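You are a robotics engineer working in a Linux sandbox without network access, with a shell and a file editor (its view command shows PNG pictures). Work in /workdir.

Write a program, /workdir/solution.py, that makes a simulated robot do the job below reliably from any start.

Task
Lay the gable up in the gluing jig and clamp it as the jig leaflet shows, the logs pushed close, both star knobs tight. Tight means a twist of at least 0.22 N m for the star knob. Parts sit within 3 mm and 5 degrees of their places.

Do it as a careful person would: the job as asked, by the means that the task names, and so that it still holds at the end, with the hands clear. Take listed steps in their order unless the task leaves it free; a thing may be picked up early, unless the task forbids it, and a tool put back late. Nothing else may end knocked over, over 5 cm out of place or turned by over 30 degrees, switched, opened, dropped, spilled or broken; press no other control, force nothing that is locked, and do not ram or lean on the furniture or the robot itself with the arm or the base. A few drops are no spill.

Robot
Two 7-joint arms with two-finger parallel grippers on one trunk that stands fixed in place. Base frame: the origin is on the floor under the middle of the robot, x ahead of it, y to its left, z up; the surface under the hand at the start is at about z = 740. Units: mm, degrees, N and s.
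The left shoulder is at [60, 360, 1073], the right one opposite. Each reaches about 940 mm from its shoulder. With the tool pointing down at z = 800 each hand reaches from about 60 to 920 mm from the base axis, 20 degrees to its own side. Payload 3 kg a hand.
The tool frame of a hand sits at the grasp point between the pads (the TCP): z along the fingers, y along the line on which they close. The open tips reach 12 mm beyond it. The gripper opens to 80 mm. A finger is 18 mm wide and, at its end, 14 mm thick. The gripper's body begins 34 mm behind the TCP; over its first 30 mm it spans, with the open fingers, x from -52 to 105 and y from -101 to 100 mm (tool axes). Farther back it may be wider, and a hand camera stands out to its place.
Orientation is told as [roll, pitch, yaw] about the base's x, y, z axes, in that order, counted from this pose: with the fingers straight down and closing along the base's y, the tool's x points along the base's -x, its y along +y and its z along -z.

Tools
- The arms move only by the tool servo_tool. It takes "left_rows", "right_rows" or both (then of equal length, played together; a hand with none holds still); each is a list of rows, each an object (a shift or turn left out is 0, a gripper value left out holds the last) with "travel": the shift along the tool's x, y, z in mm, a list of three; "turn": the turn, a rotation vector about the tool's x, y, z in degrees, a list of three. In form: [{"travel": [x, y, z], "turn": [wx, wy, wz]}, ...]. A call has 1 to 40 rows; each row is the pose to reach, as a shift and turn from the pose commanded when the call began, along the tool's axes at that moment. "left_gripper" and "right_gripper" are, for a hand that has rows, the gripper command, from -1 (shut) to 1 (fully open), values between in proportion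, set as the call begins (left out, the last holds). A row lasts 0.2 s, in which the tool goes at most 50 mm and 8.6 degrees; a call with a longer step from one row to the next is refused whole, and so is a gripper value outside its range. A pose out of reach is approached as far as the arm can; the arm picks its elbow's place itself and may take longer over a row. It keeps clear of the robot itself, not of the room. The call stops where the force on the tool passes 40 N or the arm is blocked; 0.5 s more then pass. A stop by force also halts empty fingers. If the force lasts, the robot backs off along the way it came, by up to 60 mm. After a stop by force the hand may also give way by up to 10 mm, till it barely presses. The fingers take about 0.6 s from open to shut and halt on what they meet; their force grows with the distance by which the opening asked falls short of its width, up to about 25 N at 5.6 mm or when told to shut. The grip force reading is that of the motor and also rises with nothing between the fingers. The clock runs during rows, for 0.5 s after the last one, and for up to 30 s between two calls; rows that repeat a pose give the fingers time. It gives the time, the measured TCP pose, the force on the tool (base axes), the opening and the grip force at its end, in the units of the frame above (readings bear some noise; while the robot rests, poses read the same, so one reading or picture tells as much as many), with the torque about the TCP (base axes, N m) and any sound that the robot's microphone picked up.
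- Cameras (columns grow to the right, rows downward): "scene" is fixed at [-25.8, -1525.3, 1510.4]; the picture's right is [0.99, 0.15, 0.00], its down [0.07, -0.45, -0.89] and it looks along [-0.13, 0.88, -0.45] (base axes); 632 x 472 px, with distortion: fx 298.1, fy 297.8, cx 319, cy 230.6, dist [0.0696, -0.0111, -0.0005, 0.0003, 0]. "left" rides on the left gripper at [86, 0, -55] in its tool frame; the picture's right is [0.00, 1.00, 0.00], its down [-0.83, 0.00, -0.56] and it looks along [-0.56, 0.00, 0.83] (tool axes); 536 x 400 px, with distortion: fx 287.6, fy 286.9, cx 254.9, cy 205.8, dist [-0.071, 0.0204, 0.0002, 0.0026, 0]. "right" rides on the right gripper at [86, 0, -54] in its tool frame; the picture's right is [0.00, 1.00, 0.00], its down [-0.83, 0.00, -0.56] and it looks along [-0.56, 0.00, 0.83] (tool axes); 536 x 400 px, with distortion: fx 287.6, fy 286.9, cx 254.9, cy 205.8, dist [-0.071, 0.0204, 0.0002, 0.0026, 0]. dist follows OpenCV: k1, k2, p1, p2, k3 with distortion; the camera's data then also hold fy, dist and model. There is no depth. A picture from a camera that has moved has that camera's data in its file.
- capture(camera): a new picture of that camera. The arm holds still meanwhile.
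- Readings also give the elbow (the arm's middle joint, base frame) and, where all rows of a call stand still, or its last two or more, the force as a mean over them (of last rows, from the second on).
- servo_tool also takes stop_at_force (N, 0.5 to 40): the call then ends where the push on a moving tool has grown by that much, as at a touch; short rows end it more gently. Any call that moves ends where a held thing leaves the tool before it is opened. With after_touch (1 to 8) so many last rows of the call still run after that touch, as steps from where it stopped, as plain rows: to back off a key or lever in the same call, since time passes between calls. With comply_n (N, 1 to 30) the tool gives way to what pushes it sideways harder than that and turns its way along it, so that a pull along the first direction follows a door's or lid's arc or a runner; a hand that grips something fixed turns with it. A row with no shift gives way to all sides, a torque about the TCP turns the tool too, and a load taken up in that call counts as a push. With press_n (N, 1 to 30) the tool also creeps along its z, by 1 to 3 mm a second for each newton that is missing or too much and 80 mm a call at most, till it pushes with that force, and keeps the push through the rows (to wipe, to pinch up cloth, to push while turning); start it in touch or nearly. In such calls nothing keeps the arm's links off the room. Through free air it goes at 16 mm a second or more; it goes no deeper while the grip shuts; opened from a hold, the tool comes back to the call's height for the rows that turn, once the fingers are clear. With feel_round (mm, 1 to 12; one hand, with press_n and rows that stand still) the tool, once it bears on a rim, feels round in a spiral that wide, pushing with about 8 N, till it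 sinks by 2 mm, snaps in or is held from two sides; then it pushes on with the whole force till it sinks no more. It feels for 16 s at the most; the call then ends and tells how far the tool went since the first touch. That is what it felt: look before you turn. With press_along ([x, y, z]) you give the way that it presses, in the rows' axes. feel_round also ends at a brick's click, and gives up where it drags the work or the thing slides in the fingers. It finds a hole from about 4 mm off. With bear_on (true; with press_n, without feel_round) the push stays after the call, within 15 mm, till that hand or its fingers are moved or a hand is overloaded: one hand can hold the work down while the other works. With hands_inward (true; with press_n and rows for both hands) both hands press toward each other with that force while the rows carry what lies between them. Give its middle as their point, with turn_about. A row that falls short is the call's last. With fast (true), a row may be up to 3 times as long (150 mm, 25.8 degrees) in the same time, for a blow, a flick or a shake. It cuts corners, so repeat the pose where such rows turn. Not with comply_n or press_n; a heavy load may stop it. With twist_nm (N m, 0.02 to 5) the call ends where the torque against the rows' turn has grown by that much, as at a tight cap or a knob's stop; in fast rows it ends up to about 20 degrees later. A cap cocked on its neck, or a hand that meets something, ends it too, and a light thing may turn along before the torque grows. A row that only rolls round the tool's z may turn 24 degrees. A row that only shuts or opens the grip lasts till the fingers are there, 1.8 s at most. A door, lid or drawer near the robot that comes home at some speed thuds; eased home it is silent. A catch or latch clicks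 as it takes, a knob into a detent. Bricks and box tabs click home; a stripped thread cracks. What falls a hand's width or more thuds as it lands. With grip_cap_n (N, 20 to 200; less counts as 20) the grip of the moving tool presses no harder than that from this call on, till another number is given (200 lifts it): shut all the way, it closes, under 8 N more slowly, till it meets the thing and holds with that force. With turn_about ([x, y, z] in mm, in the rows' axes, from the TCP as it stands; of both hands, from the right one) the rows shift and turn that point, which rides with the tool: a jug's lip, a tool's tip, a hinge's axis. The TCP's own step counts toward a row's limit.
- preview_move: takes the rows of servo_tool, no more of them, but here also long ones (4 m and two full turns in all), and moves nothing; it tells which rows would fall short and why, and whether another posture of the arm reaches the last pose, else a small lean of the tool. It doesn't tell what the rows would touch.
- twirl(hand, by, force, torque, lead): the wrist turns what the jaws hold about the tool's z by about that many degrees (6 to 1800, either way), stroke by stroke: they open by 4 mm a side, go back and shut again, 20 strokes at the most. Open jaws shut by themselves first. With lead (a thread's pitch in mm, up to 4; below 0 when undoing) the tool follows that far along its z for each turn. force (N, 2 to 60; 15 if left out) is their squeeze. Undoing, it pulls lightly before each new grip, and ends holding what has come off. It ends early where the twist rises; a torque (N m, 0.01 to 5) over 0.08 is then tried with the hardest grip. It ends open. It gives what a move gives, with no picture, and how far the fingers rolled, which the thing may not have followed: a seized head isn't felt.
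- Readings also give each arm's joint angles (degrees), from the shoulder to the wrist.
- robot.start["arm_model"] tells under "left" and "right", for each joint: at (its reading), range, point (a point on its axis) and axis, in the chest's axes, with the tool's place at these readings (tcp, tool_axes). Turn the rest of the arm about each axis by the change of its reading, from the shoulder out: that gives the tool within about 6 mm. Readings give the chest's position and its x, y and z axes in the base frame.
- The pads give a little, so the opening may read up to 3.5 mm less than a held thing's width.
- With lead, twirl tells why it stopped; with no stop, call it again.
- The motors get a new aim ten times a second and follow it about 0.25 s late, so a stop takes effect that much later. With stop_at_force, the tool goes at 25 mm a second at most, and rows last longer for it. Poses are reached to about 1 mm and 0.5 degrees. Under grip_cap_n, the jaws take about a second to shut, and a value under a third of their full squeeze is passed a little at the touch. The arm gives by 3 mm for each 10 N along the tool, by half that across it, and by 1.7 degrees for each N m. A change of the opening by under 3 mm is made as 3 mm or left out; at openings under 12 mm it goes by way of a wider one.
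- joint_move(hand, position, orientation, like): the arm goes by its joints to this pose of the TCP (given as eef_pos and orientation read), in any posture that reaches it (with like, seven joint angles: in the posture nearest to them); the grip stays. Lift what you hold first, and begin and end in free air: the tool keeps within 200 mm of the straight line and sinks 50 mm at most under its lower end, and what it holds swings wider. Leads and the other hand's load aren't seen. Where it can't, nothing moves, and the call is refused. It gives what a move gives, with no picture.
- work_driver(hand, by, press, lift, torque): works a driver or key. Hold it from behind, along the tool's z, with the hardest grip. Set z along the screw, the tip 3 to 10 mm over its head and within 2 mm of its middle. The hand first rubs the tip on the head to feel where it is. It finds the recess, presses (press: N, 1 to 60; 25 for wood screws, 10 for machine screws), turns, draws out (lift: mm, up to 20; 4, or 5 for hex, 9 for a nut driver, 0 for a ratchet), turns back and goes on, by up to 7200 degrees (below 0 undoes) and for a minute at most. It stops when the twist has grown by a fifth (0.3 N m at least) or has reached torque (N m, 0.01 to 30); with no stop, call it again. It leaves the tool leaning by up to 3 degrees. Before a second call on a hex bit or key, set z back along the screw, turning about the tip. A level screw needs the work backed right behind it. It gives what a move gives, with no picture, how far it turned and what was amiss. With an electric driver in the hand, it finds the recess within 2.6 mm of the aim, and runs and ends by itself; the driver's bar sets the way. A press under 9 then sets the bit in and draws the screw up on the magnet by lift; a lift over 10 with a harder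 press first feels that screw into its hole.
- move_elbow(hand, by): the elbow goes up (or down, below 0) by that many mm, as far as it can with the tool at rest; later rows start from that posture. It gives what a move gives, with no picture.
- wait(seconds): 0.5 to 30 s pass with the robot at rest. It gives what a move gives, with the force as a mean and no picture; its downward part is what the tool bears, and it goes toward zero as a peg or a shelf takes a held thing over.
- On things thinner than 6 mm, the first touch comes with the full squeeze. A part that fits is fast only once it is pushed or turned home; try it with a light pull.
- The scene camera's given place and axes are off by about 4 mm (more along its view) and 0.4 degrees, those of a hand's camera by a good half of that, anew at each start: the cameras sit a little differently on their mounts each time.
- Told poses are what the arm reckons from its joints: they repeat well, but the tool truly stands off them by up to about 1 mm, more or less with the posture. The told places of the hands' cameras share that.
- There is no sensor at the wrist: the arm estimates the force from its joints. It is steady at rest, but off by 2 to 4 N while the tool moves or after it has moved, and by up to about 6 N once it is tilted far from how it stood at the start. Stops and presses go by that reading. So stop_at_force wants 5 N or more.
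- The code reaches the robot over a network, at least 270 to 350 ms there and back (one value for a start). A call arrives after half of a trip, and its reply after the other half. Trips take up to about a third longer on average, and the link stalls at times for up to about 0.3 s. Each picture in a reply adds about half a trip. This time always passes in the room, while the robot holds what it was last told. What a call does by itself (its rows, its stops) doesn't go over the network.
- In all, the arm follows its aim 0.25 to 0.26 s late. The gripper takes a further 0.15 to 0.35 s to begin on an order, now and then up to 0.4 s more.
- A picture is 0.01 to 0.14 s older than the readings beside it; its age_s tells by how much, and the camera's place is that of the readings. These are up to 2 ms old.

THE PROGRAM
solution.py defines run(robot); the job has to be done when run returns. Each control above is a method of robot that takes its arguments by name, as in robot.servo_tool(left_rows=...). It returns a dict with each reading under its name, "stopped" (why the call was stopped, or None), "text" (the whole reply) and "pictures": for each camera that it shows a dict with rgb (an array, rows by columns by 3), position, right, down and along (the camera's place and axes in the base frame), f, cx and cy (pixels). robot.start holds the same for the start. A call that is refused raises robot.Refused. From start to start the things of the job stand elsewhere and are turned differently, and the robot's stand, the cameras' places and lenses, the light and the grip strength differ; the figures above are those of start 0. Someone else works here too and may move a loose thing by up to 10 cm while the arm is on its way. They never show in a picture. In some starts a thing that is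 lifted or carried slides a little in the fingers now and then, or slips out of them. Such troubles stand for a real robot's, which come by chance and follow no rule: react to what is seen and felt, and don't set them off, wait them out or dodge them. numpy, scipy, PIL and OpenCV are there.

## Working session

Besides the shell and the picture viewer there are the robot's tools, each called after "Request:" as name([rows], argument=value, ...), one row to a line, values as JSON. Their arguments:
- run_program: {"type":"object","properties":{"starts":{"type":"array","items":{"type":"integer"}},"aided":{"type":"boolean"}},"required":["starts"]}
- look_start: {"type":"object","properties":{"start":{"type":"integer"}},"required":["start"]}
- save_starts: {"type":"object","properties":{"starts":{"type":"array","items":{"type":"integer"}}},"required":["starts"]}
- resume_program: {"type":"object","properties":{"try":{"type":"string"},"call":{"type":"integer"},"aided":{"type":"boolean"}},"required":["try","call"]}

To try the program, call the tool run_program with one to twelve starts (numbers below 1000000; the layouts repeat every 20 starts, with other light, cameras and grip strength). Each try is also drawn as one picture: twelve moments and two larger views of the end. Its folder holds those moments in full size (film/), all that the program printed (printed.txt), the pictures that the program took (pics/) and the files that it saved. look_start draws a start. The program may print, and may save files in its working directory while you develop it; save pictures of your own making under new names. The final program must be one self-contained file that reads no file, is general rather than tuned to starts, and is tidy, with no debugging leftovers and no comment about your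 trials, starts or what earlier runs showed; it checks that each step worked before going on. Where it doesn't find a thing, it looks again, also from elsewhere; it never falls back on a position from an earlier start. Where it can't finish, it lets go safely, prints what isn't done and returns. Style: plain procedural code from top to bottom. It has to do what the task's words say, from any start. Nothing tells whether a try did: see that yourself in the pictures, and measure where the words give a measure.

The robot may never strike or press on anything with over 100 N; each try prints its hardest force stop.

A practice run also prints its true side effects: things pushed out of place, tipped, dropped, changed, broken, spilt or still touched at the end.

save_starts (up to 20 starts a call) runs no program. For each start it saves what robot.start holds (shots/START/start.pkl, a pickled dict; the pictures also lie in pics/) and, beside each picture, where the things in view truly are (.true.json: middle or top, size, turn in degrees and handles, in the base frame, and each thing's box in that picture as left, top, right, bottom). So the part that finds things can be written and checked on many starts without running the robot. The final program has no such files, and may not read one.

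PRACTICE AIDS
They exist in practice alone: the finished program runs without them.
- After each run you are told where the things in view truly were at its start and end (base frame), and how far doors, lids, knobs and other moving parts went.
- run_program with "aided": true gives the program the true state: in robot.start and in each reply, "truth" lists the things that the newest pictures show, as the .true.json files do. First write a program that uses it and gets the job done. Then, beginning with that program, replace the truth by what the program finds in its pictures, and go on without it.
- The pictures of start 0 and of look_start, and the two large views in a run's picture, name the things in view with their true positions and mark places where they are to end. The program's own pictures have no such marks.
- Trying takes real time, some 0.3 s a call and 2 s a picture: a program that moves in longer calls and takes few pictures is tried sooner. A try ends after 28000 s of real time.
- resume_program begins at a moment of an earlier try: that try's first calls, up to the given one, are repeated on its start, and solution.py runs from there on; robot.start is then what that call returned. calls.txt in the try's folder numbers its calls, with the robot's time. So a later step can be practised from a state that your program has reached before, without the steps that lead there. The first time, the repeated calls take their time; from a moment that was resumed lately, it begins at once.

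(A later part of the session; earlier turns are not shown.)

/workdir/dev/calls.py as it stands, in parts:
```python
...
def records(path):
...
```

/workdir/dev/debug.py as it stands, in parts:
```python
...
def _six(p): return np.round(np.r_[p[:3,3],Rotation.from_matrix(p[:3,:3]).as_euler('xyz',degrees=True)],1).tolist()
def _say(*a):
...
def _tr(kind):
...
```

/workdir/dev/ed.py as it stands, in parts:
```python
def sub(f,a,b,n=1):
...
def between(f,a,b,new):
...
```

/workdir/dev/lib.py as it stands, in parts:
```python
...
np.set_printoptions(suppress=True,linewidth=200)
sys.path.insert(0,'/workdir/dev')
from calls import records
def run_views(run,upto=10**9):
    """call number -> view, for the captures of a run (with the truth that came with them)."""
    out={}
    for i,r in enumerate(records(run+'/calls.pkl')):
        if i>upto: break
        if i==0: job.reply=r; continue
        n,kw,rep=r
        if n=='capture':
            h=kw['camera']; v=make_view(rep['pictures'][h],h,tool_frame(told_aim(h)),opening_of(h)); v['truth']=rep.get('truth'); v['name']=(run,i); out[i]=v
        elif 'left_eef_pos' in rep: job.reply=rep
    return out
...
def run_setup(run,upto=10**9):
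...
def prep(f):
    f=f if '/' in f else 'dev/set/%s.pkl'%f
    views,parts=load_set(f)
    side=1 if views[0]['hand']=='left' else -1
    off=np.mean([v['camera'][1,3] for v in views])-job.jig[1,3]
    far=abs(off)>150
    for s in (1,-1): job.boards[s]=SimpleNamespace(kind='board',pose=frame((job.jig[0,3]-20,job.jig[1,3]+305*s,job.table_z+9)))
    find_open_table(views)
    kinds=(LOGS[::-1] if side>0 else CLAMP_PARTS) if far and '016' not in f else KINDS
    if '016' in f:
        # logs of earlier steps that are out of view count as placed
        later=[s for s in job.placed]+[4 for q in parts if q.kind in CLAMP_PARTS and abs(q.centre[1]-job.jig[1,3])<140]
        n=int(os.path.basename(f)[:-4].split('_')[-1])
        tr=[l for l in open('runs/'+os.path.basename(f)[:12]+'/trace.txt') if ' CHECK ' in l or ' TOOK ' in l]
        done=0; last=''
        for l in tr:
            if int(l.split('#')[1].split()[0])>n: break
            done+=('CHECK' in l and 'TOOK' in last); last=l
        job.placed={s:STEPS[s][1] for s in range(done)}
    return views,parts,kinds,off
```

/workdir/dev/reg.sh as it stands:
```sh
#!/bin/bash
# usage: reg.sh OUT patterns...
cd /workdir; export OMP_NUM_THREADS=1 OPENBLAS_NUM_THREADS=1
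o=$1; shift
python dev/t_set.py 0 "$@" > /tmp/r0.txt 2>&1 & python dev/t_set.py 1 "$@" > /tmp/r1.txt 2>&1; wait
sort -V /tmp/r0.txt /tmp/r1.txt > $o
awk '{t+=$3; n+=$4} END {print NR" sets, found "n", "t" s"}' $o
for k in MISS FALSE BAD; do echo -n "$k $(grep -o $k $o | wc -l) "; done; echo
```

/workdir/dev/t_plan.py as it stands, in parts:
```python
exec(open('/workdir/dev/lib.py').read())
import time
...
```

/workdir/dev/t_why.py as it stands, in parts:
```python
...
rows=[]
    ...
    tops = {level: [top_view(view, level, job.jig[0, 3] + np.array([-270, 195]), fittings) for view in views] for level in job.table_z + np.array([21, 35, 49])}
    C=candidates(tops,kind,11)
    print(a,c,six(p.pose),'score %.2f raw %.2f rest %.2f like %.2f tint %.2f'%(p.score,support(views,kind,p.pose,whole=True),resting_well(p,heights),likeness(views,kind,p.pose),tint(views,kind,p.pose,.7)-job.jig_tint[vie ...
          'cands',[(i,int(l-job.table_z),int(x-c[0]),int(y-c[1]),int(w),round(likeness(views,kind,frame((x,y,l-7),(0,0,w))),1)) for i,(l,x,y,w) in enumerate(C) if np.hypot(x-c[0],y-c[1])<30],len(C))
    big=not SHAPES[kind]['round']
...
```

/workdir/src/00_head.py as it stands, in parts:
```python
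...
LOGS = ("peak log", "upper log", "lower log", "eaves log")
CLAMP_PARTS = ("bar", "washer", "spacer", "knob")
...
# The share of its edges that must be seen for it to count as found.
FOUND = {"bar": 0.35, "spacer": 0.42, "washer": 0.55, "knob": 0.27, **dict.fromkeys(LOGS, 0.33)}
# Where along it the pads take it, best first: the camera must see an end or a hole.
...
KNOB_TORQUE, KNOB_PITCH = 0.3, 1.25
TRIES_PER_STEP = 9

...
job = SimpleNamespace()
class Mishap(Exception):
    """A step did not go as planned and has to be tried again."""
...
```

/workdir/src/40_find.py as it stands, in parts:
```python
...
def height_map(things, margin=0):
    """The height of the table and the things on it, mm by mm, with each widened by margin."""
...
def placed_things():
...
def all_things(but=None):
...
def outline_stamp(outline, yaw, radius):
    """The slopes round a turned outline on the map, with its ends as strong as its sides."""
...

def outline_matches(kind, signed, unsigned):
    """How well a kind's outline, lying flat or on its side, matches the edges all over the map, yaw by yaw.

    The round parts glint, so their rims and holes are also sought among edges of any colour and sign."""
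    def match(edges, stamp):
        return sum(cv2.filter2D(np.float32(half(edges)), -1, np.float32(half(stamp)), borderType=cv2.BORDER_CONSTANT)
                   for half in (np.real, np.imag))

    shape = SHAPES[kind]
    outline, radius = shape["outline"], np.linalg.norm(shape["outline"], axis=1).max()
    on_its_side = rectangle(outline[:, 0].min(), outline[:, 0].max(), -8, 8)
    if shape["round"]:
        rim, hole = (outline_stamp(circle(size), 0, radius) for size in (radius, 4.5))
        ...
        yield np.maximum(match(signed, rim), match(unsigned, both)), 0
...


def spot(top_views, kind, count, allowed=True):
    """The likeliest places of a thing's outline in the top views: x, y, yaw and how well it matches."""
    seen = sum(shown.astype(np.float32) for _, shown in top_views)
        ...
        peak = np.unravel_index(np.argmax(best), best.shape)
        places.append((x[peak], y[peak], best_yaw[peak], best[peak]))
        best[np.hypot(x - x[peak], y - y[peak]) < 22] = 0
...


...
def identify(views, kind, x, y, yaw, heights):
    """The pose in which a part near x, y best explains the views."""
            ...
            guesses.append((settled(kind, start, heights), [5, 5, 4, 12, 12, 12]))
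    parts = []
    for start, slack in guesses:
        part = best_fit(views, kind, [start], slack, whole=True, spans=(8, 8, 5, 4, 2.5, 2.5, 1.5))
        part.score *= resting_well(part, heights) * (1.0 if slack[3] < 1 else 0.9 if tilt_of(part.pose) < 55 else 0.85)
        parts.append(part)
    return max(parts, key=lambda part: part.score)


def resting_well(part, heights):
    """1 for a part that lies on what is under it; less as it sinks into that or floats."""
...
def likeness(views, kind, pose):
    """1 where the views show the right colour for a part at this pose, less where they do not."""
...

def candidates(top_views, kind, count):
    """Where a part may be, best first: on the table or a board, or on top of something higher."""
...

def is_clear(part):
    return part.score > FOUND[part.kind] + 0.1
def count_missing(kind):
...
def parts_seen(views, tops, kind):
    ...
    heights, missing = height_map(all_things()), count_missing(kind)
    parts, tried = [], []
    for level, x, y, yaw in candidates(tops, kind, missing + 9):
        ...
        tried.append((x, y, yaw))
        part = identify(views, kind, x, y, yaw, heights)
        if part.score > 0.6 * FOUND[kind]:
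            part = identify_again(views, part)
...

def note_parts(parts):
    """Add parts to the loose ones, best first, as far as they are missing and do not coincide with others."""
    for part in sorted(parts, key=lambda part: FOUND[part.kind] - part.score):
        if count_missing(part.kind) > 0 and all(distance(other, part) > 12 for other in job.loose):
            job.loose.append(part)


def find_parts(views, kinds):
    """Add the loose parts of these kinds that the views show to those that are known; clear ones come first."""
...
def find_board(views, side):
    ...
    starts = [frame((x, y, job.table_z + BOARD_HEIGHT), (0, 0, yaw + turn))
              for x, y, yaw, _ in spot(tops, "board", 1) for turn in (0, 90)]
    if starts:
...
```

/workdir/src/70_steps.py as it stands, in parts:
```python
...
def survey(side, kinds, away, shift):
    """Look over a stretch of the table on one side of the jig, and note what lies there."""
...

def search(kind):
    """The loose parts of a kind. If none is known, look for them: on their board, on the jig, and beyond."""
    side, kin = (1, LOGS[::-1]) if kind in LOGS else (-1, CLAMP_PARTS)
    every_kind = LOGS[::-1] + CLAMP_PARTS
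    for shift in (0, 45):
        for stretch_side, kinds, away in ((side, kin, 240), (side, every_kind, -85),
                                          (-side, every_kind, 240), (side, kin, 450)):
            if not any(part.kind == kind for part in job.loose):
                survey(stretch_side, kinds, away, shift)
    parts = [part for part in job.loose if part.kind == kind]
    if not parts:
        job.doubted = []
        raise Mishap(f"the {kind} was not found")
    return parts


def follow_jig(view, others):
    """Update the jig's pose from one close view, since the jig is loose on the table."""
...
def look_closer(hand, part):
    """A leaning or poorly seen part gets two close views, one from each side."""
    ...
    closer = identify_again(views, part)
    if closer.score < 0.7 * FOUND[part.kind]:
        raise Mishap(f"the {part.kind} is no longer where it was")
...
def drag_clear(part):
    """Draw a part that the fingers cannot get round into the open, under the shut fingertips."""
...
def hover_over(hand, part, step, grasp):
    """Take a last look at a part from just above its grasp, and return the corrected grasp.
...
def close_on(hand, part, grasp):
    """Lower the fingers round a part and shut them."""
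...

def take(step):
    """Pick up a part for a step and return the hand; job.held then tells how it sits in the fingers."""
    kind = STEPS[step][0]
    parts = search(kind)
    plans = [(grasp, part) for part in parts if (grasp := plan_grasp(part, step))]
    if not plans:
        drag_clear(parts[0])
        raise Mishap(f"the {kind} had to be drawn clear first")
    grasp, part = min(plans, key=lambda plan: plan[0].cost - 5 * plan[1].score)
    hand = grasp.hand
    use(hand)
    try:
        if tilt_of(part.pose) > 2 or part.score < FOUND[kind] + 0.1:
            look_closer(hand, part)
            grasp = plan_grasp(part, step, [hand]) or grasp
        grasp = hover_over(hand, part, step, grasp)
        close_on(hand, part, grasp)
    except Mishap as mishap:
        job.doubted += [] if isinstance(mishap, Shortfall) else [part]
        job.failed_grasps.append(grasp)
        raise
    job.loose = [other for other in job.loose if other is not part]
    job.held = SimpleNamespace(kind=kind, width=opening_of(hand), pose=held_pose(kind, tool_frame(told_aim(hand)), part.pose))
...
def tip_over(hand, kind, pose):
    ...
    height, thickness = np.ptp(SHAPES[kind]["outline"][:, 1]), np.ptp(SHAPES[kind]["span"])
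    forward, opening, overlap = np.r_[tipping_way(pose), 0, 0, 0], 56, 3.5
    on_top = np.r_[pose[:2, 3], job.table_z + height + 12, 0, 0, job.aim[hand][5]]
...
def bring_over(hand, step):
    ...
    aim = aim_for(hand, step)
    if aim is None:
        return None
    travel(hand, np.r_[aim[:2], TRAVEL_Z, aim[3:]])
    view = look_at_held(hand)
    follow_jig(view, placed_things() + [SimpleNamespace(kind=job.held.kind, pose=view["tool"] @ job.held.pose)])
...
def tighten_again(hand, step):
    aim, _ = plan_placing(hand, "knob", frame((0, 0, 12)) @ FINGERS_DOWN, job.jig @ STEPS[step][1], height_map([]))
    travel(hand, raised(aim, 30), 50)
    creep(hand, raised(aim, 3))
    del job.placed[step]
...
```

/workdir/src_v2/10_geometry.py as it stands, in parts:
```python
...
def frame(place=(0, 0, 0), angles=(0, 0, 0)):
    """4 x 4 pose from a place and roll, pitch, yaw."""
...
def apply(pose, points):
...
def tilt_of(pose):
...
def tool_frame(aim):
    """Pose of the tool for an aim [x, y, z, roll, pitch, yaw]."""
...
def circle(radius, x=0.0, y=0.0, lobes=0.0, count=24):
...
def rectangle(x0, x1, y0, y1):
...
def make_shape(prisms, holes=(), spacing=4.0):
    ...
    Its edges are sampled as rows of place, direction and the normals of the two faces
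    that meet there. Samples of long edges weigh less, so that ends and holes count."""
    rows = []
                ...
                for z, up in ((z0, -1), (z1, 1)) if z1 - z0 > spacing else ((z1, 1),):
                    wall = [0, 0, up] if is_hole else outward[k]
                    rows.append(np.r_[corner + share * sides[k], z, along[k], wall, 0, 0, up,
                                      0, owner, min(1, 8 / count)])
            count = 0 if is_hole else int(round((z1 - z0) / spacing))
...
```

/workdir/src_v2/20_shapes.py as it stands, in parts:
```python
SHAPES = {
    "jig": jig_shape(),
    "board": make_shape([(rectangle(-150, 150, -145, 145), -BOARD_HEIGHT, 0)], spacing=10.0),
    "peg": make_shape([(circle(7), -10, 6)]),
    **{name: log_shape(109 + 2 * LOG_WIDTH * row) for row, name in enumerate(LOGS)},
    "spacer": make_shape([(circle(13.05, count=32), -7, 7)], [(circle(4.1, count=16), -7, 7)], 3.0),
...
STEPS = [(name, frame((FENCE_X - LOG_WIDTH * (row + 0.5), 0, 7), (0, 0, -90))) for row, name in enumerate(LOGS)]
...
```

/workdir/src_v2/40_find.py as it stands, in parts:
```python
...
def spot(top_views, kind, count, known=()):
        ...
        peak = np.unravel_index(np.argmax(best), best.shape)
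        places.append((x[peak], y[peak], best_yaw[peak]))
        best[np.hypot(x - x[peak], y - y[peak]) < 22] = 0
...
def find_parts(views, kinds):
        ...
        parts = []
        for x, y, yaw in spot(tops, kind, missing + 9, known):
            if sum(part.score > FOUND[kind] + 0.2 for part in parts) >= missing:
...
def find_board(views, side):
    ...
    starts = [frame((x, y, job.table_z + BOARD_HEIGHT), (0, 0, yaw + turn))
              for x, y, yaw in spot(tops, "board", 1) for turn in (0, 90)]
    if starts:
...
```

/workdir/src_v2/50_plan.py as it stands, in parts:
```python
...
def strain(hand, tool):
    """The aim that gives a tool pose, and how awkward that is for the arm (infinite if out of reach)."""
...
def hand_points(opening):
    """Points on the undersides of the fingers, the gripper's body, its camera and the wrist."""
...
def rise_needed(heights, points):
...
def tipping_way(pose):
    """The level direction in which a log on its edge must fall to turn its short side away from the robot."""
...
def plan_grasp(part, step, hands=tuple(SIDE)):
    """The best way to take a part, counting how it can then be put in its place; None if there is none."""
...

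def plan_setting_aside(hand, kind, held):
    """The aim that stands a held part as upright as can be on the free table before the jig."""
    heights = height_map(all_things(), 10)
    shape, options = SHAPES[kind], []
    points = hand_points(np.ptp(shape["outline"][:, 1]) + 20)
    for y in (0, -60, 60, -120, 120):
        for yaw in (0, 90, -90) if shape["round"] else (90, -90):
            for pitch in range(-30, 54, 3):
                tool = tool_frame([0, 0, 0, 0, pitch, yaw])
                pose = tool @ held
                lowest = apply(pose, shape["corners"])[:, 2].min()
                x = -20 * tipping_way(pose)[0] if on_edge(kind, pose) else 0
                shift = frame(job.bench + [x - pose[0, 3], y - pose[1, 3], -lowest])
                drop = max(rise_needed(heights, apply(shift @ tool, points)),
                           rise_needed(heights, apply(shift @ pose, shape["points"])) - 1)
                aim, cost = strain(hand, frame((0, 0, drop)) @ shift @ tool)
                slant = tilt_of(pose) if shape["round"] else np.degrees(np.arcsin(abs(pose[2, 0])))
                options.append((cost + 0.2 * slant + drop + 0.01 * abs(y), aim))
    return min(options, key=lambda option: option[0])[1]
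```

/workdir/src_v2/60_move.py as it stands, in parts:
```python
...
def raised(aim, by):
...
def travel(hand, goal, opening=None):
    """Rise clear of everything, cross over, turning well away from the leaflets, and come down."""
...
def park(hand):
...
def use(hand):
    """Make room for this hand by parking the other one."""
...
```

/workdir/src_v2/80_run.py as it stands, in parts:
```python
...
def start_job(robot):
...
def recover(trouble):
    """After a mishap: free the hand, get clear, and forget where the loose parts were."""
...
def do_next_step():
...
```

View /tmp/a.png

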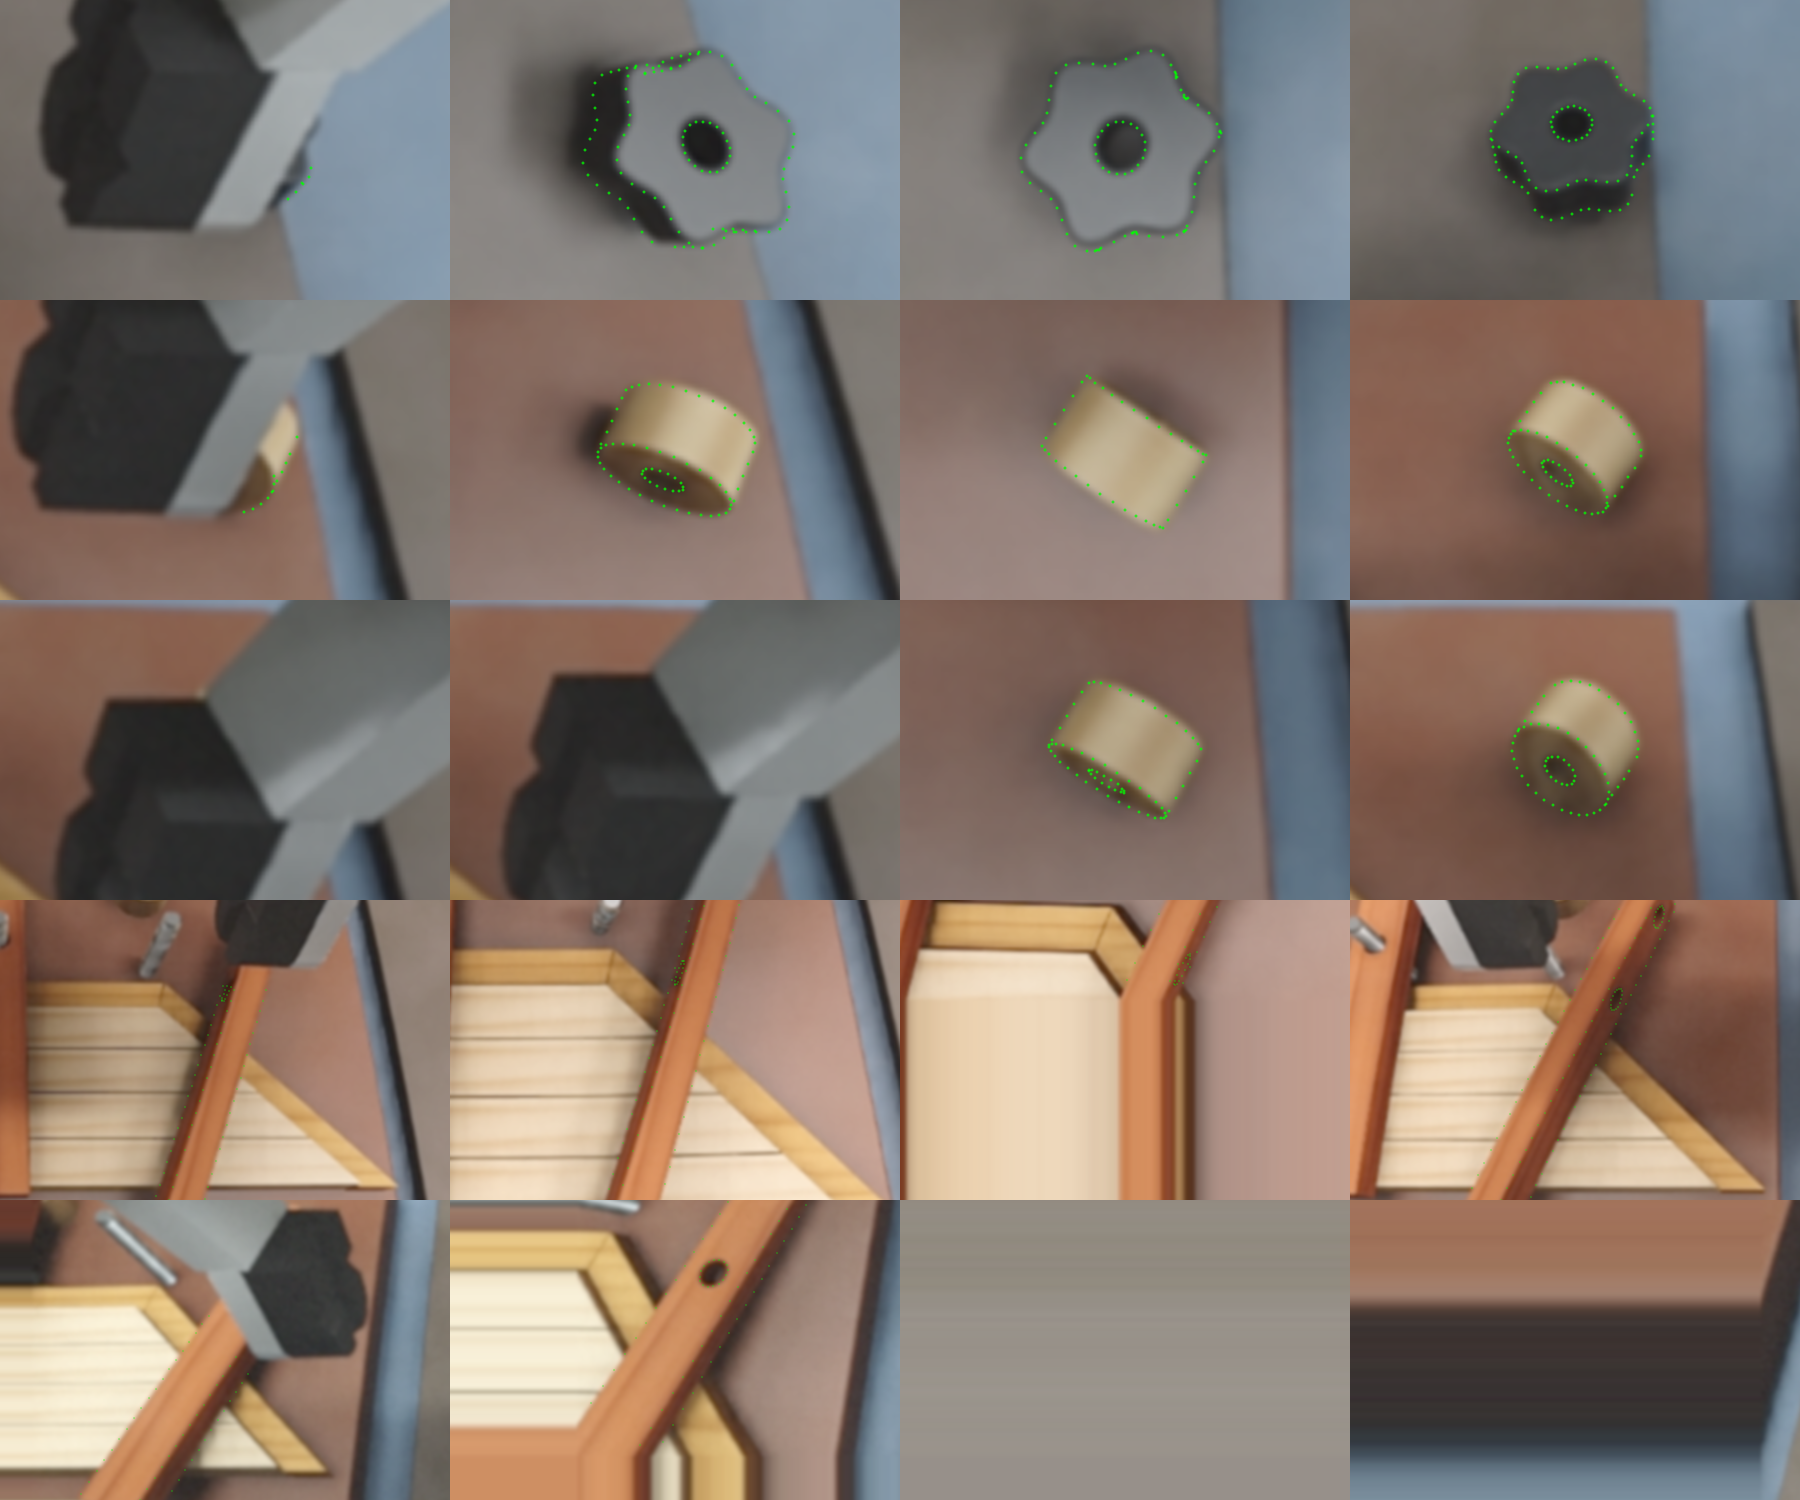

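```bash
cd /workdir; export OMP_NUM_THREADS=1 OPENBLAS_NUM_THREADS=1; cat > /tmp/e3.py <<'E'
import sys; sys.path.insert(0,'/workdir/dev')
from ed import *
F='40_find.py'
between(F,'def outline_matches','def spot','''def outline_matches(kind, on_its_side, signed, unsigned):
    """How well a kind's outline, lying flat or on its side, matches the edges all over the map, yaw by yaw.

    The round parts glint, so their rims and holes are also sought among edges of any colour and sign."""
    def match(edges, stamp):
        return sum(cv2.filter2D(np.float32(half(edges)), -1, np.float32(half(stamp)), borderType=cv2.BORDER_CONSTANT)
                   for half in (np.real, np.imag))

    outline = SHAPES[kind]["outline"]
    radius = np.linalg.norm(outline, axis=1).max()
    if on_its_side:
        outline = rectangle(outline[:, 0].min(), outline[:, 0].max(), -8, 8)
    elif SHAPES[kind]["round"]:
        rim, hole = (outline_stamp(circle(size), 0, radius) for size in (radius, 4.5))
        both = sum(share * stamp ** 2 / (np.abs(stamp) + 1e-9) for share, stamp in ((0.67, rim), (0.33, hole)))
        yield np.maximum(match(signed, rim), match(unsigned, both)), 0
        return
    for yaw in np.arange(0, 360 if kind in LOGS and not on_its_side else 180, 360 / radius):
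        yield match(signed, outline_stamp(outline, yaw, radius)), yaw


''')
sub(F,'def spot(top_views, kind, count, allowed=True):','def spot(top_views, kind, count, allowed=True, on_its_side=False):')
sub(F,'outline_matches(kind, signed, unsigned):\n        best_yaw','outline_matches(kind, on_its_side, signed, unsigned):\n        best_yaw')
sub(F,'places.append((x[peak], y[peak], best_yaw[peak], best[peak]))','places.append((x[peak], y[peak], best_yaw[peak]))')
sub(F,'"""The likeliest places of a thing\'s outline in the top views: x, y, yaw and how well it matches."""','"""The likeliest places [x, y, yaw] of a thing\'s outline in the top views, where the map allows it."""')
sub(F,'for x, y, yaw, _ in spot(tops, "board", 1)','for x, y, yaw in spot(tops, "board", 1)')
sub('70_steps.py','for x, y, yaw, _ in spot(','for x, y, yaw in spot(')
between(F,'def candidates','def is_clear','''def candidates(views, tops, kind):
    """Where a part may be: flat or on its side, on the table or a board or on top of something higher."""
    around = height_map(all_things(), 20)[::2, ::2]
    parts = height_map(job.loose + placed_things(), 2)[::2, ::2]
    tried = []
    for on_its_side in (False,) if kind == "washer" else (False, True):
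        for level, top_views in tops.items():
            count = 5 if on_its_side or level > min(tops) else 11
            for x, y, yaw in spot(top_views, kind, count, (around > level - 23) & (parts < level - 9), on_its_side):
                is_new = all(np.abs(np.subtract(other, (x, y, yaw))).max() > 4 for other in tried)
                if is_new and likeness(views, kind, frame((x, y, level - 7), (0, 0, yaw))) > 0.3:
                    tried.append((x, y, yaw))
                    yield x, y, yaw


''')
between(F,'    parts, tried = [], []','        part = identify(views, kind, x, y, yaw, heights)\n        if part.score > 0.6','''    parts = []
    for x, y, yaw in candidates(views, tops, kind):
''')
sub(F,'''                parts.append(part)
    return parts
''','''                parts.append(part)
        if sum(part.score > FOUND[kind] + 0.2 for part in parts) >= missing:
            break
    return parts
''')
between(F,'def note_parts','def find_parts','''def note_parts(parts):
    """Add parts to the loose ones, best first, as far as they are missing and there is room for them."""
    for part in sorted(parts, key=lambda part: FOUND[part.kind] - part.score):
        if count_missing(part.kind) > 0 and resting_well(part, height_map(all_things())) > 0.2:
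            job.loose.append(part)


''')
sub('10_geometry.py','''                    wall = [0, 0, up] if is_hole else outward[k]
                    rows.append(np.r_[corner + share * sides[k], z, along[k], wall, 0, 0, up,
                                      0, owner, min(1, 8 / count)])''','''                    faces = [0, 0, 0.3 * up] * 2 if is_hole else [*outward[k], 0, 0, up]
                    rows.append(np.r_[corner + share * sides[k], z, along[k], faces, 0, owner, min(1, 8 / count)])''')
sub('10_geometry.py','''that meet there. Samples of long edges weigh less, so that ends and holes count."""''','''that meet there; those of a hole are short, as it does not show at a grazing angle.
    Samples of long edges weigh less, so that ends and holes count."""''')
sub('00_head.py','"bar": 0.35','"bar": 0.33')
between('70_steps.py','def search','def follow_jig','''def search(kind):
    """The loose parts of a kind. Till one is clearly known, look: on their board, on the jig, and beyond."""
    kin = {1: LOGS[::-1], -1: CLAMP_PARTS}
    side = 1 if kind in LOGS else -1
    for shift in (0, 45):
        for stretch_side, kinds, away in ((side, kin[side], 240), (side, (kind,), -85),
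                                          (-side, kin[-side] + (kind,), 240), (side, kin[side], 450)):
            if not any(part.kind == kind and (is_clear(part) or shift) for part in job.loose):
                survey(stretch_side, kinds, away, shift)
    parts = [part for part in job.loose if part.kind == kind]
    if not parts:
        job.doubted = []
        raise Mishap(f"the {kind} was not found")
    return parts


''')
s=open('/workdir/dev/lib.py').read()
s=s.replace("    if '016' in f:\n","    if '016' in f:\n",1)
s=s.replace("    return views,parts,kinds,off\n","""    kinds=LOGS[::-1] if side>0 else CLAMP_PARTS
    want=STEPS[len(job.placed)][0] if '016' in f else None
    if want: kinds=(kinds if far else ())+(want,)*(not far or want not in kinds)
    elif not far: kinds=tuple({q.kind for q in parts if abs(q.centre[1]-job.jig[1,3])<170}) or ('peak log',)
    return views,parts,kinds,off
""")
open('/workdir/dev/lib.py','w').write(s)
E
python /tmp/e3.py && sed -i 's/C=candidates(tops,kind,11)/C=list(candidates(views,tops,kind))/; s/\[(i,int(l-job.table_z),int(x-c\[0\]),int(y-c\[1\]),int(w),round(likeness(views,kind,frame((x,y,l-7),(0,0,w))),1)) for i,(l,x,y,w)/[(i,int(x-c[0]),int(y-c[1]),int(w)) for i,(x,y,w)/' dev/t_why.py && (dev/reg.sh dev/r_new.txt $(cat dev/hard.txt) > /tmp/reg.out &) ; sleep 300; cat /tmp/reg.out; cat /tmp/r0.txt /tmp/r1.txt | sort -V | awk 'NF>4' | cut -c1-200
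```

```text
33 sets, found 75, 342 s
MISS 5 FALSE 6 BAD 1 
016:160_266 y-536 21s 5 FALSE knob [133,-296,760,-2,36,-135] 0.31
016:160_306 y-7 5s 1 spacer 0.51 e1.4 T90/90 Y0 n3
016:160_332 y-370 26s 6 MISS spacer [42,-108,774] T90 n2
016:160_340 y-53 6s 1 spacer 0.51 e1.1 T89/90 Y0 n3
016:160_358 y-580 24s 5 BAD knob 0.30 e11.0 T33/39 Y0 n1
016:160_426 y-580 28s 3 FALSE knob [132,-297,759,28,28,-56] 0.30
016:160_476 y-59 6s 0 FALSE spacer [-87,122,776,-8,62,82] 0.45 | MISS spacer [42,-108,774] T90 n2
016:160_510 y-24 6s 1 spacer 0.46 e1.8 T89/90 Y0 n2
016:163_224 y-326 34s 4 MISS bar [-17,-83,779] T9 n2
016:163_524 y-9 39s 1 knob 0.28 e0.7 T89/90 Y0 n3
016:163_584 y-55 33s 1 knob 0.33 e1.1 T90/90 Y0 n3
016:171_82 y326 9s 1 FALSE lower log [-9,133,771,66,1,-1] 0.33
016:172_480 y-59 5s 0 MISS bar [-16,-56,786] T90 n3
016:172_548 y-58 6s 0 MISS bar [-16,-56,786] T90 n3
016:174_67 y325 9s 2 FALSE upper log [-59,73,769,-94,-1,98] 0.34
016:174_140 y-324 14s 8 FALSE upper log [-25,-135,773,113,0,0] 0.34
016:174_179 y535 7s 1 eaves log 0.39 e1.0 T0/0 Y0 n2
```

```bash
cd /workdir; (dev/reg.sh dev/r_all.txt 008_ 009_ 010_ 015_ > /tmp/reg.out 2>&1 &) ; sleep 5; grep -n "stop servo\|ASIDE" runs/01[2-4]*/trace.txt runs/016_start16[03]/trace.txt runs/015_start156/trace.txt | grep -B3 ASIDE | cut -c1-190 | head -50; cat dev/x_tip.py; python dev/calls.py runs/016_start171 133-137
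```

```text
runs/012_start136/trace.txt:1: 101 #3    stop servo_tool [424.1, -34.0, 771.9] F [-0.5, 0.4, 1.7] w 56.0 stopped in row 9 (left hand): the force on the tool changed by as much as was asked; 
runs/013_start136/trace.txt:1: 101 #3    stop servo_tool [427.8, -34.0, 771.8] F [-0.6, -1.7, 1.7] w 56.0 stopped in row 9 (left hand): the force on the tool changed by as much as was asked;
runs/016_start160/trace.txt:55: 290 #120 ASIDE [('lower log', [449.0, 19.6, 747.8, -0.2, -0.1, -89.8], np.float64(0.75))]
runs/016_start160/trace.txt:107: 532 #215 ASIDE [('spacer', [467.3, 18.2, 747.9, 0.0, 0.0, 0.5], np.float64(0.89))]
runs/016_start163/trace.txt:19: 140 #60    stop servo_tool [474.2, -30.8, 772.2] F [-2.2, -1.0, 1.2] w 55.8 stopped in row 9 (left hand): the force on the tool changed by as much as was aske
runs/016_start163/trace.txt:21: 155 #66 ASIDE [('peak log', [507.3, -32.0, 747.0, 0.1, 0.0, -89.8], np.float64(0.81))]
--
runs/016_start163/trace.txt:130: 480 #203    stop servo_tool [725.8, 5.6, 789.1] F [1.6, 0.7, 3.5] w 21.1 stopped in row 22 (right hand): the force on the tool changed by as much as was aske
runs/016_start163/trace.txt:225:1000 #426    stop servo_tool [704.2, -94.5, 776.5] F [1.5, -0.7, 0.5] w 0.0 stopped in row 12 (right hand): the force on the tool changed by as much as was as
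runs/016_start163/trace.txt:259:1114 #475    stop servo_tool [703.3, 4.8, 820.9] F [2.9, 0.5, 1.4] w 35.0 stopped in row 9 (right hand): the force on the tool changed by as much as was asked
runs/016_start163/trace.txt:279:1328 #500 ASIDE [('knob', [508.3, -35.5, 751.0, -0.0, -0.0, -0.3], np.float64(0.62))]
--
runs/016_start163/trace.txt:328:1862 #702    stop servo_tool [819.4, -155.7, 779.6] F [1.2, -0.5, -0.4] w 47.7 stopped in row 7 (right hand): the force on the tool changed by as much as was 
runs/015_start156/trace.txt:11:  96 #40    stop servo_tool [452.8, -13.2, 758.6] F [-2.0, -0.5, 1.4] w 13.9 stopped in row 12 (left hand): the force on the tool changed by as much as was ask
runs/015_start156/trace.txt:12: 104 #44    stop servo_tool [428.6, -27.8, 771.9] F [0.5, 0.6, 0.9] w 56.1 stopped in row 9 (left hand): the force on the tool changed by as much as was asked;
runs/015_start156/trace.txt:14: 119 #50 ASIDE [('peak log', [460.1, -29.0, 747.0, 0.1, -0.0, -90.1], np.float64(0.78))]
def run(robot):
    with open('calls.pkl','wb') as fh: pickle.dump(dict(robot.start),fh)
    open('trace.txt','w').close()
    start_job(_Rec(robot))
    job.table_z=740.25
    job.hand='left'
    pose=frame((452.2,-34.3,750),(90,0,90))
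    if tipping_way(pose)[0]<0: pose=frame((452.2,-34.3,750),(-90,0,-90))
    print(tipping_way(pose))
    import builtins
    globals()['tipping_way']=lambda p: np.array([1.,0,0])
    job.robot.capture(camera='left'); print(_tr('peak log'))
    tip_over('left','peak log',pose)
    job.robot.capture(camera='left'); print(_tr('peak log'))
#133 servo_tool right {} (3, [-0.1, -0.0, -22.0], [0.0, 0.0, 0.0])
    t: 333.9 | right_eef_pos: [439.8, -187.9, 789.3] | right_orientation: [-0.1, -0.3, 90.1] | right_contact_force: [0.4, -0.6, -1.1] | right_gripper_width: 27.7 | right_gripper_force: 0.0 | right_joint angles: [-40.9, 32.0, 54.0, 146.2, -63.5, 28.2, -21.2] | right_elbow: [260.8, -445.9, 1315.1] | right joints allow a turn about the tool's z of: [230.0, -190.0]
#134 servo_tool right {'right_gripper': 0.3999999999999999} (5, [-39.7, -24.5, 7.5], [-0.1, 0.3, -0.0])
    t: 335.9 | right_eef_pos: [462.6, -149.7, 782.5] | right_orientation: [-0.2, 0.4, 89.7] | right_contact_force: [-7.9, -6.2, 3.3] | right_gripper_width: 54.7 | right_gripper_force: 0.0 | right_joint angles: [-32.8, 36.7, 51.6, 139.1, -62.9, 32.2, -18.3] | right_elbow: [288.1, -430.0, 1296.0] | right joints allow a turn about the tool's z of: [230.0, -190.0]
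#135 servo_tool right {'stop_at_force': 7.0} (9, [-0.3, -0.4, 13.1], [-0.0, -0.1, -0.1])
    t: 337.4 | right_eef_pos: [462.4, -148.9, 781.0] | right_orientation: [-0.2, 0.3, 90.0] | right_contact_force: [-3.8, -1.8, 0.1] | right_gripper_width: 55.1 | right_gripper_force: 0.0 | right_joint angles: [-32.5, 36.9, 51.3, 139.0, -63.2, 32.0, -18.3] | right_elbow: [288.8, -429.9, 1294.9] | right joints allow a turn about the tool's z of: [230.0, -190.0] | stopped in row 3 (right hand): the force on the tool changed by as much as was asked; the commanded pose now lies on the row's line, as far along as the tool got
#136 servo_tool right {} (17, [0.0, 27.7, 5.3], [0.0, 0.0, 0.0])
    t: 341.8 | right_eef_pos: [436.7, -148.1, 776.3] | right_orientation: [-0.3, 0.2, 90.0] | right_contact_force: [0.0, -0.1, -0.2] | right_gripper_width: 55.9 | right_gripper_force: 0.1 | right_joint angles: [-31.7, 35.1, 50.4, 142.6, -65.7, 29.4, -14.6] | right_elbow: [285.1, -423.9, 1300.8] | right joints allow a turn about the tool's z of: [230.0, -200.0]
#137 servo_tool right {} (4, [0.1, -0.1, -25.0], [-0.0, 0.0, -0.0])
    t: 343.4 | right_eef_pos: [436.9, -148.8, 800.7] | right_orientation: [-0.3, 0.2, 90.1] | right_contact_force: [1.2, -0.4, -0.3] | right_gripper_width: 55.9 | right_gripper_force: 0.1 | right_joint angles: [-36.2, 31.5, 55.9, 144.5, -59.8, 30.3, -18.7] | right_elbow: [264.9, -424.9, 1318.0] | right joints allow a turn about the tool's z of: [230.0, -200.0]
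```

```bash
cd /workdir; cat > /tmp/e4.py <<'E'
import sys; sys.path.insert(0,'/workdir/dev')
from ed import *
between('50_plan.py','def plan_setting_aside',None,'''def plan_setting_aside(hand, kind, held):
    """The aim that stands a held part as upright as can be on the bench, between the boards."""
    heights = height_map(all_things(), 10)
    shape, options = SHAPES[kind], []
    points = hand_points(np.ptp(shape["outline"][:, 1]) + 20)
    for y in (0, -40, 40, -80, 80, -120, 120):
        for yaw in (0, 90, -90) if shape["round"] else (90, -90):
            for pitch in range(-30, 54, 3):
                tool = tool_frame([0, 0, 0, 0, pitch, yaw])
                pose = tool @ held
                corners = apply(pose, shape["corners"]) - [*pose[:2, 3], 0]
                shift = frame(job.bench + [-8 - pose[0, 3], y - pose[1, 3], -corners[:, 2].min()])
                drop = max(rise_needed(heights, apply(shift @ tool, points)),
                           rise_needed(heights, apply(shift @ pose, shape["points"])) - 1)
                aim, cost = strain(hand, frame((0, 0, drop)) @ shift @ tool)
                slant = tilt_of(pose) if shape["round"] else np.degrees(np.arcsin(abs(pose[2, 0])))
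                astray = max(np.abs(corners[:, 1] + y).max() - 150, 0)
                options.append((cost + 0.2 * slant + drop + astray + 0.01 * abs(y), aim))
    return min(options, key=lambda option: option[0])[1]
''')
F='70_steps.py'
sub(F,'np.r_[tipping_way(pose), 0, 0, 0], 56, 3.5','np.r_[tipping_way(pose), 0, 0, 0], 40, 3.5')
sub(F,'if closer.score < 0.7 * FOUND[part.kind]:','if closer.score < FOUND[part.kind]:')
between(F,'def take','    job.loose = [other for other in job.loose if other is not part]','''def take(step):
    """Pick up a part for a step and return the hand; job.held then tells how it sits in the fingers."""
    kind = STEPS[step][0]
    plans = [(plan_grasp(part, step), part) for part in search(kind)]
    grasp, part = min(plans, key=lambda plan: (plan[0].cost if plan[0] else 99) - 5 * plan[1].score)
    hand = grasp.hand if grasp else "left" if part.pose[1, 3] > 0 else "right"
    use(hand)
    try:
        if not grasp or tilt_of(part.pose) > 2 or not is_clear(part):
            look_closer(hand, part)
            grasp = plan_grasp(part, step, [hand]) or grasp
        if grasp:
            grasp = hover_over(hand, part, step, grasp)
            close_on(hand, part, grasp)
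    except Mishap as mishap:
        job.doubted += [] if isinstance(mishap, Shortfall) else [part]
        job.failed_grasps += [grasp] if grasp else []
        raise
    if not grasp:
        drag_clear(part)
        raise Mishap(f"the {kind} had to be drawn clear first")
''')
sub(F,'''    travel(hand, raised(aim, 30), 50)
''','''    if aim is None:
        raise Mishap("the knob is out of reach")
    travel(hand, raised(aim, 30), 50)
''')
sub('00_head.py','TRIES_PER_STEP = 9','TRIES_PER_STEP = 14')
between('80_run.py','def run(robot)',None,'''def withdraw(trouble):
    """Put down whatever is still held and take the hand out of the way."""
    for _ in range(3):
        try:
            if trouble:
                recover(trouble)
            park(job.hand)
            return
        except (Mishap, job.robot.Refused) as mishap:
            trouble = mishap


def run(robot):
    start_job(robot)
    trouble, done, tries = None, 0, 0
    while done < len(STEPS) and tries < TRIES_PER_STEP:
        try:
            if trouble:
                recover(trouble)
            trouble = None
            do_next_step()
        except (Mishap, robot.Refused) as mishap:
            print(f"Setback: {mishap}")
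            trouble = mishap
        done, tries = (done + 1, 0) if len(job.placed) > done else (done, tries + 1)
    withdraw(trouble)
    missing = [kind for kind, _ in STEPS[len(job.placed):]]
    print("Not done: " + ", ".join(missing) if missing else "The gable is laid up and clamped.")
''')
E
python /tmp/e4.py; cat dev/build.py; sleep 400; cat /tmp/reg.out;  cat /tmp/r0.txt /tmp/r1.txt | wc -l
```

```text
import glob,sys
s='\n\n'.join(open(f).read().rstrip('\n')+'\n' for f in sorted(glob.glob('/workdir/src/*.py')))
if 'final' not in sys.argv: s+=open('/workdir/dev/debug.py').read()
for a in sys.argv[1:]:
    if a.endswith('.py'): s+='\n'+open(a).read()
compile(s,'solution.py','exec'); open('/workdir/solution.py','w').write(s); print(s.count('\n'),'lines')
85 sets, found 413, 699 s
MISS 1 FALSE 2 BAD 1 
85
```

```bash
cd /workdir; awk 'NF>4' dev/r_all.txt | cut -c1-200; cat > dev/mk_resume.py <<'E'
# usage: mk_resume.py RUN:CALL ...  -> dev/x_resume.py, a tail that restores the program's state at those moments
exec(open('dev/lib.py').read())
import re
S={}
for a in sys.argv[1:]:
    name,call=a.split(':'); call=int(call); run='runs/'+name
    vs=run_setup(run,max(call,22)); done=0; last=''
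    for l in open(run+'/trace.txt'):
        if int(l.split('#')[1].split()[0])>call: break
        if ' CHECK ' in l or ' TOOK ' in l: done+=('CHECK' in l and 'TOOK' in last); last=l
    for i,r in enumerate(records(run+'/calls.pkl')):
        if i==call: rep=r[2]; break
    hand='left' if np.linalg.norm(np.array(rep['left_eef_pos'])-[380,760,1100])>20 else 'right'
    S[round(rep['left_eef_pos'][0]+rep['right_eef_pos'][0]+rep['left_eef_pos'][1]+rep['right_eef_pos'][1],1)]=dict(mount={h:m.tolist() for h,m in job.mount.items()},jig=job.jig.tolist(),level=job.jig_level,tint={h:float(t) for h,t in job.jig_tint.items()},done=done,hand=hand)
    print(a,done,hand,rep['t'])
open('dev/x_resume.py','w').write('_S='+repr(S)+'''
_start_job=start_job
def start_job(robot):
    _start_job(robot); r=robot.start
    key=r['left_eef_pos'][0]+r['right_eef_pos'][0]+r['left_eef_pos'][1]+r['right_eef_pos'][1]
    s=_S[min(_S,key=lambda k:abs(k-key))]
    job.mount={h:np.array(m) for h,m in s['mount'].items()}; job.jig=np.array(s['jig']); job.jig_level=s['level']; job.jig_tint=s['tint']
    job.table_z=np.mean(list(job.jig_level.values()))-21; job.bench=np.r_[job.jig[:2,3]-[150,0],job.table_z]
    job.placed={k:STEPS[k][1] for k in range(s['done'])}; job.hand=s['hand']
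    job.boards={k:SimpleNamespace(kind='board',pose=frame((job.jig[0,3]-20,job.jig[1,3]+305*k,job.table_z+9))) for k in (1,-1)[:1+(s['done']>3)]}
    del STEPS[s['done']+2:]
_srch=search
def search(kind):
    r=_srch(kind); _say('SEARCHED',kind,[(_six(p.pose),round(float(p.score),2)) for p in r],_tr(kind)); return r
''')
E
export OMP_NUM_THREADS=1; python dev/mk_resume.py 016_start171:74 016_start172:429 016_start179:141 016_start174:305 016_start160:290 016_start163:508; python dev/build.py dev/x_resume.py; sed -n 72,76p runs/016_start171/calls.txt | cut -c1-150
```

```text
008:0_right y-325 29s 8 knob 0.37 e0.6 T39/39 Y0 n2
009:116_443 y536 8s 3 FALSE peak log [-126,343,775,83,-4,93] 0.35
009:116_1366 y582 9s 0 MISS upper log [69,292,756] T0 n2
010:134_28 y323 18s 4 BAD peak log 0.44 e4.2 T27/28 Y0 n2
010:136_63 y320 11s 3 FALSE peak log [-128,322,770,87,0,90] 0.37
016_start171:74 2 left 177.7
016_start172:429 7 left 1009.0
016_start179:141 4 right 324.8
016_start174:305 4 right 760.7
016_start160:290 5 right 716.5
016_start163:508 11 right 1346.3
1563 lines
72 172.8 s servo_tool
73 175.8 s servo_tool
74 177.7 s servo_tool
75 181.5 s servo_tool
76 182.1 s capture
```

```bash
cd /workdir; python - <<'E'
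s=open('dev/mk_resume.py').read()
s=s.replace("    del STEPS[s['done']+2:]\n","    job.until=s['done']+1+(s['done'] in (4,6,8,10))\n")
s=s.replace("_srch=search","""class _Enough(BaseException): pass
_next=do_next_step
def do_next_step():
    if len(job.placed)>=job.until: raise _Enough
    _next()
_run2=run
def run(robot):
    try: _run2(robot)
    except _Enough: print('ENOUGH',len(job.placed))
_srch=search""")
open('dev/mk_resume.py','w').write(s)
E
export OMP_NUM_THREADS=1; python dev/mk_resume.py 016_start171:74 016_start172:429 016_start179:141 016_start174:305 016_start160:290 016_start163:508; python dev/build.py dev/x_resume.py
```

```text
016_start171:74 2 left 177.7
016_start172:429 7 left 1009.0
016_start179:141 4 right 324.8
016_start174:305 4 right 760.7
016_start160:290 5 right 716.5
016_start163:508 11 right 1346.3
1572 lines
```

Request:
resume_program(try="016_start171", call=74, aided=true)

```text
start 171: the program ran to its end; ended at 312 s after 58 calls; force stops 0; side effects: none; picture: runs/017_start171/film.png
truly, at the start (base frame, mm): eaves mitered log middle [575.0, 271.0, 756.0], turned -90.0 degrees; lower mitered log middle [446.0, 381.0, 756.0], turned -70.0 degrees; upper mitered log middle [640.0, 263.0, 756.0], turned -90.0 degrees; heel spacer middle [625.0, -436.0, 756.0], turned -58.0 degrees; clamping bar middle [383.0, -329.0, 746.0], turned 93.0 degrees; thick washer middle [570.0, -245.0, 758.0], turned -90.0 degrees; heel spacer middle [545.0, -477.0, 756.0], turned 149.0 degrees; clamping bar middle [500.0, -315.0, 755.0], turned -90.0 degrees; thick washer middle [570.0, -315.0, 758.0], turned -90.0 degrees; star knob middle [643.0, -372.0, 759.0], turned -177.0 degrees; star knob middle [447.0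, -340.0, 759.0], turned -99.0 degrees; gable stock board middle [550.0, 275.0, 744.0], turned -90.0 degrees; clamp board middle [550.0, -335.0, 751.0], turned -90.0 degrees; gluing jig middle [570.0, -30.0, 771.0], turned -90.0 degrees; doll blanket middle [844.0, 425.0, 761.0], its own corners [[813.0, 425.0, 741.0], [821.0, 326.0, 742.0], [859.0, 357.0, 753.0], [948.0, 542.0, 750.0]], 29% lying open; jig leaflet middle [818.0, 14.0, 873.0], turned -89.0 degrees
truly, at the end (base frame, mm): eaves mitered log middle [575.0, 271.0, 756.0], turned -90.0 degrees; lower mitered log middle [530.0, -30.0, 768.0], turned -90.0 degrees; upper mitered log middle [549.0, -30.0, 768.0], turned -90.0 degrees; peak mitered log middle [569.0, -30.0, 768.0], turned -90.0 degrees; clamping bar middle [383.0, -329.0, 746.0], turned 93.0 degrees; thick washer middle [570.0, -245.0, 758.0], turned -90.0 degrees; clamping bar middle [500.0, -315.0, 755.0], turned -90.0 degrees; star knob middle [447.0, -340.0, 759.0], turned -99.0 degrees; gluing jig middle [570.0, -30.0, 771.0], turned -90.0 degrees; jig leaflet middle [818.0, 14.0, 873.0], turned -89.0 degrees; clamp board middle [550.0, -335.0, 751.0], turned -90.0 degrees; gable stock board middle [550.0, 275.0, 744.0], turned -90.0 degrees
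truly, parts that move: gift box left side turns from 90 (shut) to 0 (open) degrees: 0 at the start, 0 to 0 on the way, 0 at the end
ENOUGH 3
```

Request:
resume_program(try="016_start160", call=290, aided=true)

```text
start 160: the program ran to its end; ended at 858 s after 52 calls; force stops 0; side effects: none; picture: runs/018_start160/film.png
truly, at the start (base frame, mm): eaves mitered log middle [625.0, 321.0, 756.0], turned -90.0 degrees; lower mitered log middle [462.0, 302.0, 756.0], turned -70.0 degrees; upper mitered log middle [690.0, 313.0, 756.0], turned -90.0 degrees; peak mitered log middle [560.0, 403.0, 756.0], turned -118.0 degrees; heel spacer middle [523.0, -412.0, 756.0], turned -54.0 degrees; clamping bar middle [439.0, -377.0, 751.0], turned 92.0 degrees; thick washer middle [610.0, -201.0, 758.0], turned -88.0 degrees; clamping bar middle [530.0, -264.0, 755.0], turned 91.0 degrees; thick washer middle [613.0, -271.0, 758.0], turned -88.0 degrees; star knob middle [758.0, -267.0, 753.0], turned 166.0 degrees; star knob middle [673.0, -414.0, 759.0], turned 39.0 degrees; gable stock board middle [600.0, 325.0, 744.0], turned -90.0 degrees; gluing jig middle [620.0, 20.0, 771.0], turned -90.0 degrees; clamp board middle [594.0, -292.0, 751.0], turned -88.0 degrees; jig leaflet middle [872.0, 54.0, 873.0], turned -89.0 degrees; doll blanket middle [894.0, 475.0, 761.0], its own corners [[863.0, 475.0, 741.0], [871.0, 377.0, 742.0], [909.0, 408.0, 753.0], [998.0, 593.0, 750.0]], 29% lying open
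truly, at the end (base frame, mm): eaves mitered log middle [560.0, 20.0, 768.0], turned -90.0 degrees; lower mitered log middle [580.0, 20.0, 768.0], turned -90.0 degrees; upper mitered log middle [599.0, 20.0, 768.0], turned -90.0 degrees; peak mitered log middle [619.0, 20.0, 768.0], turned -90.0 degrees; heel spacer middle [696.0, -15.0, 768.0], turned 46.0 degrees; clamping bar middle [439.0, -377.0, 751.0], turned 92.0 degrees; thick washer middle [610.0, -201.0, 758.0], turned -88.0 degrees; heel spacer middle [696.0, 55.0, 768.0], turned -31.0 degrees; clamping bar middle [530.0, -264.0, 755.0], turned 91.0 degrees; star knob middle [758.0, -267.0, 753.0], turned 166.0 degrees; star knob middle [674.0, -414.0, 759.0], turned 39.0 degrees; gluing jig middle [620.0, 20.0, 771.0], turned -90.0 degrees; jig leaflet middle [872.0, 54.0, 873.0], turned -89.0 degrees; gable stock board middle [600.0, 325.0, 744.0], turned -90.0 degrees; clamp board middle [594.0, -292.0, 751.0], turned -88.0 degrees
ENOUGH 6
```

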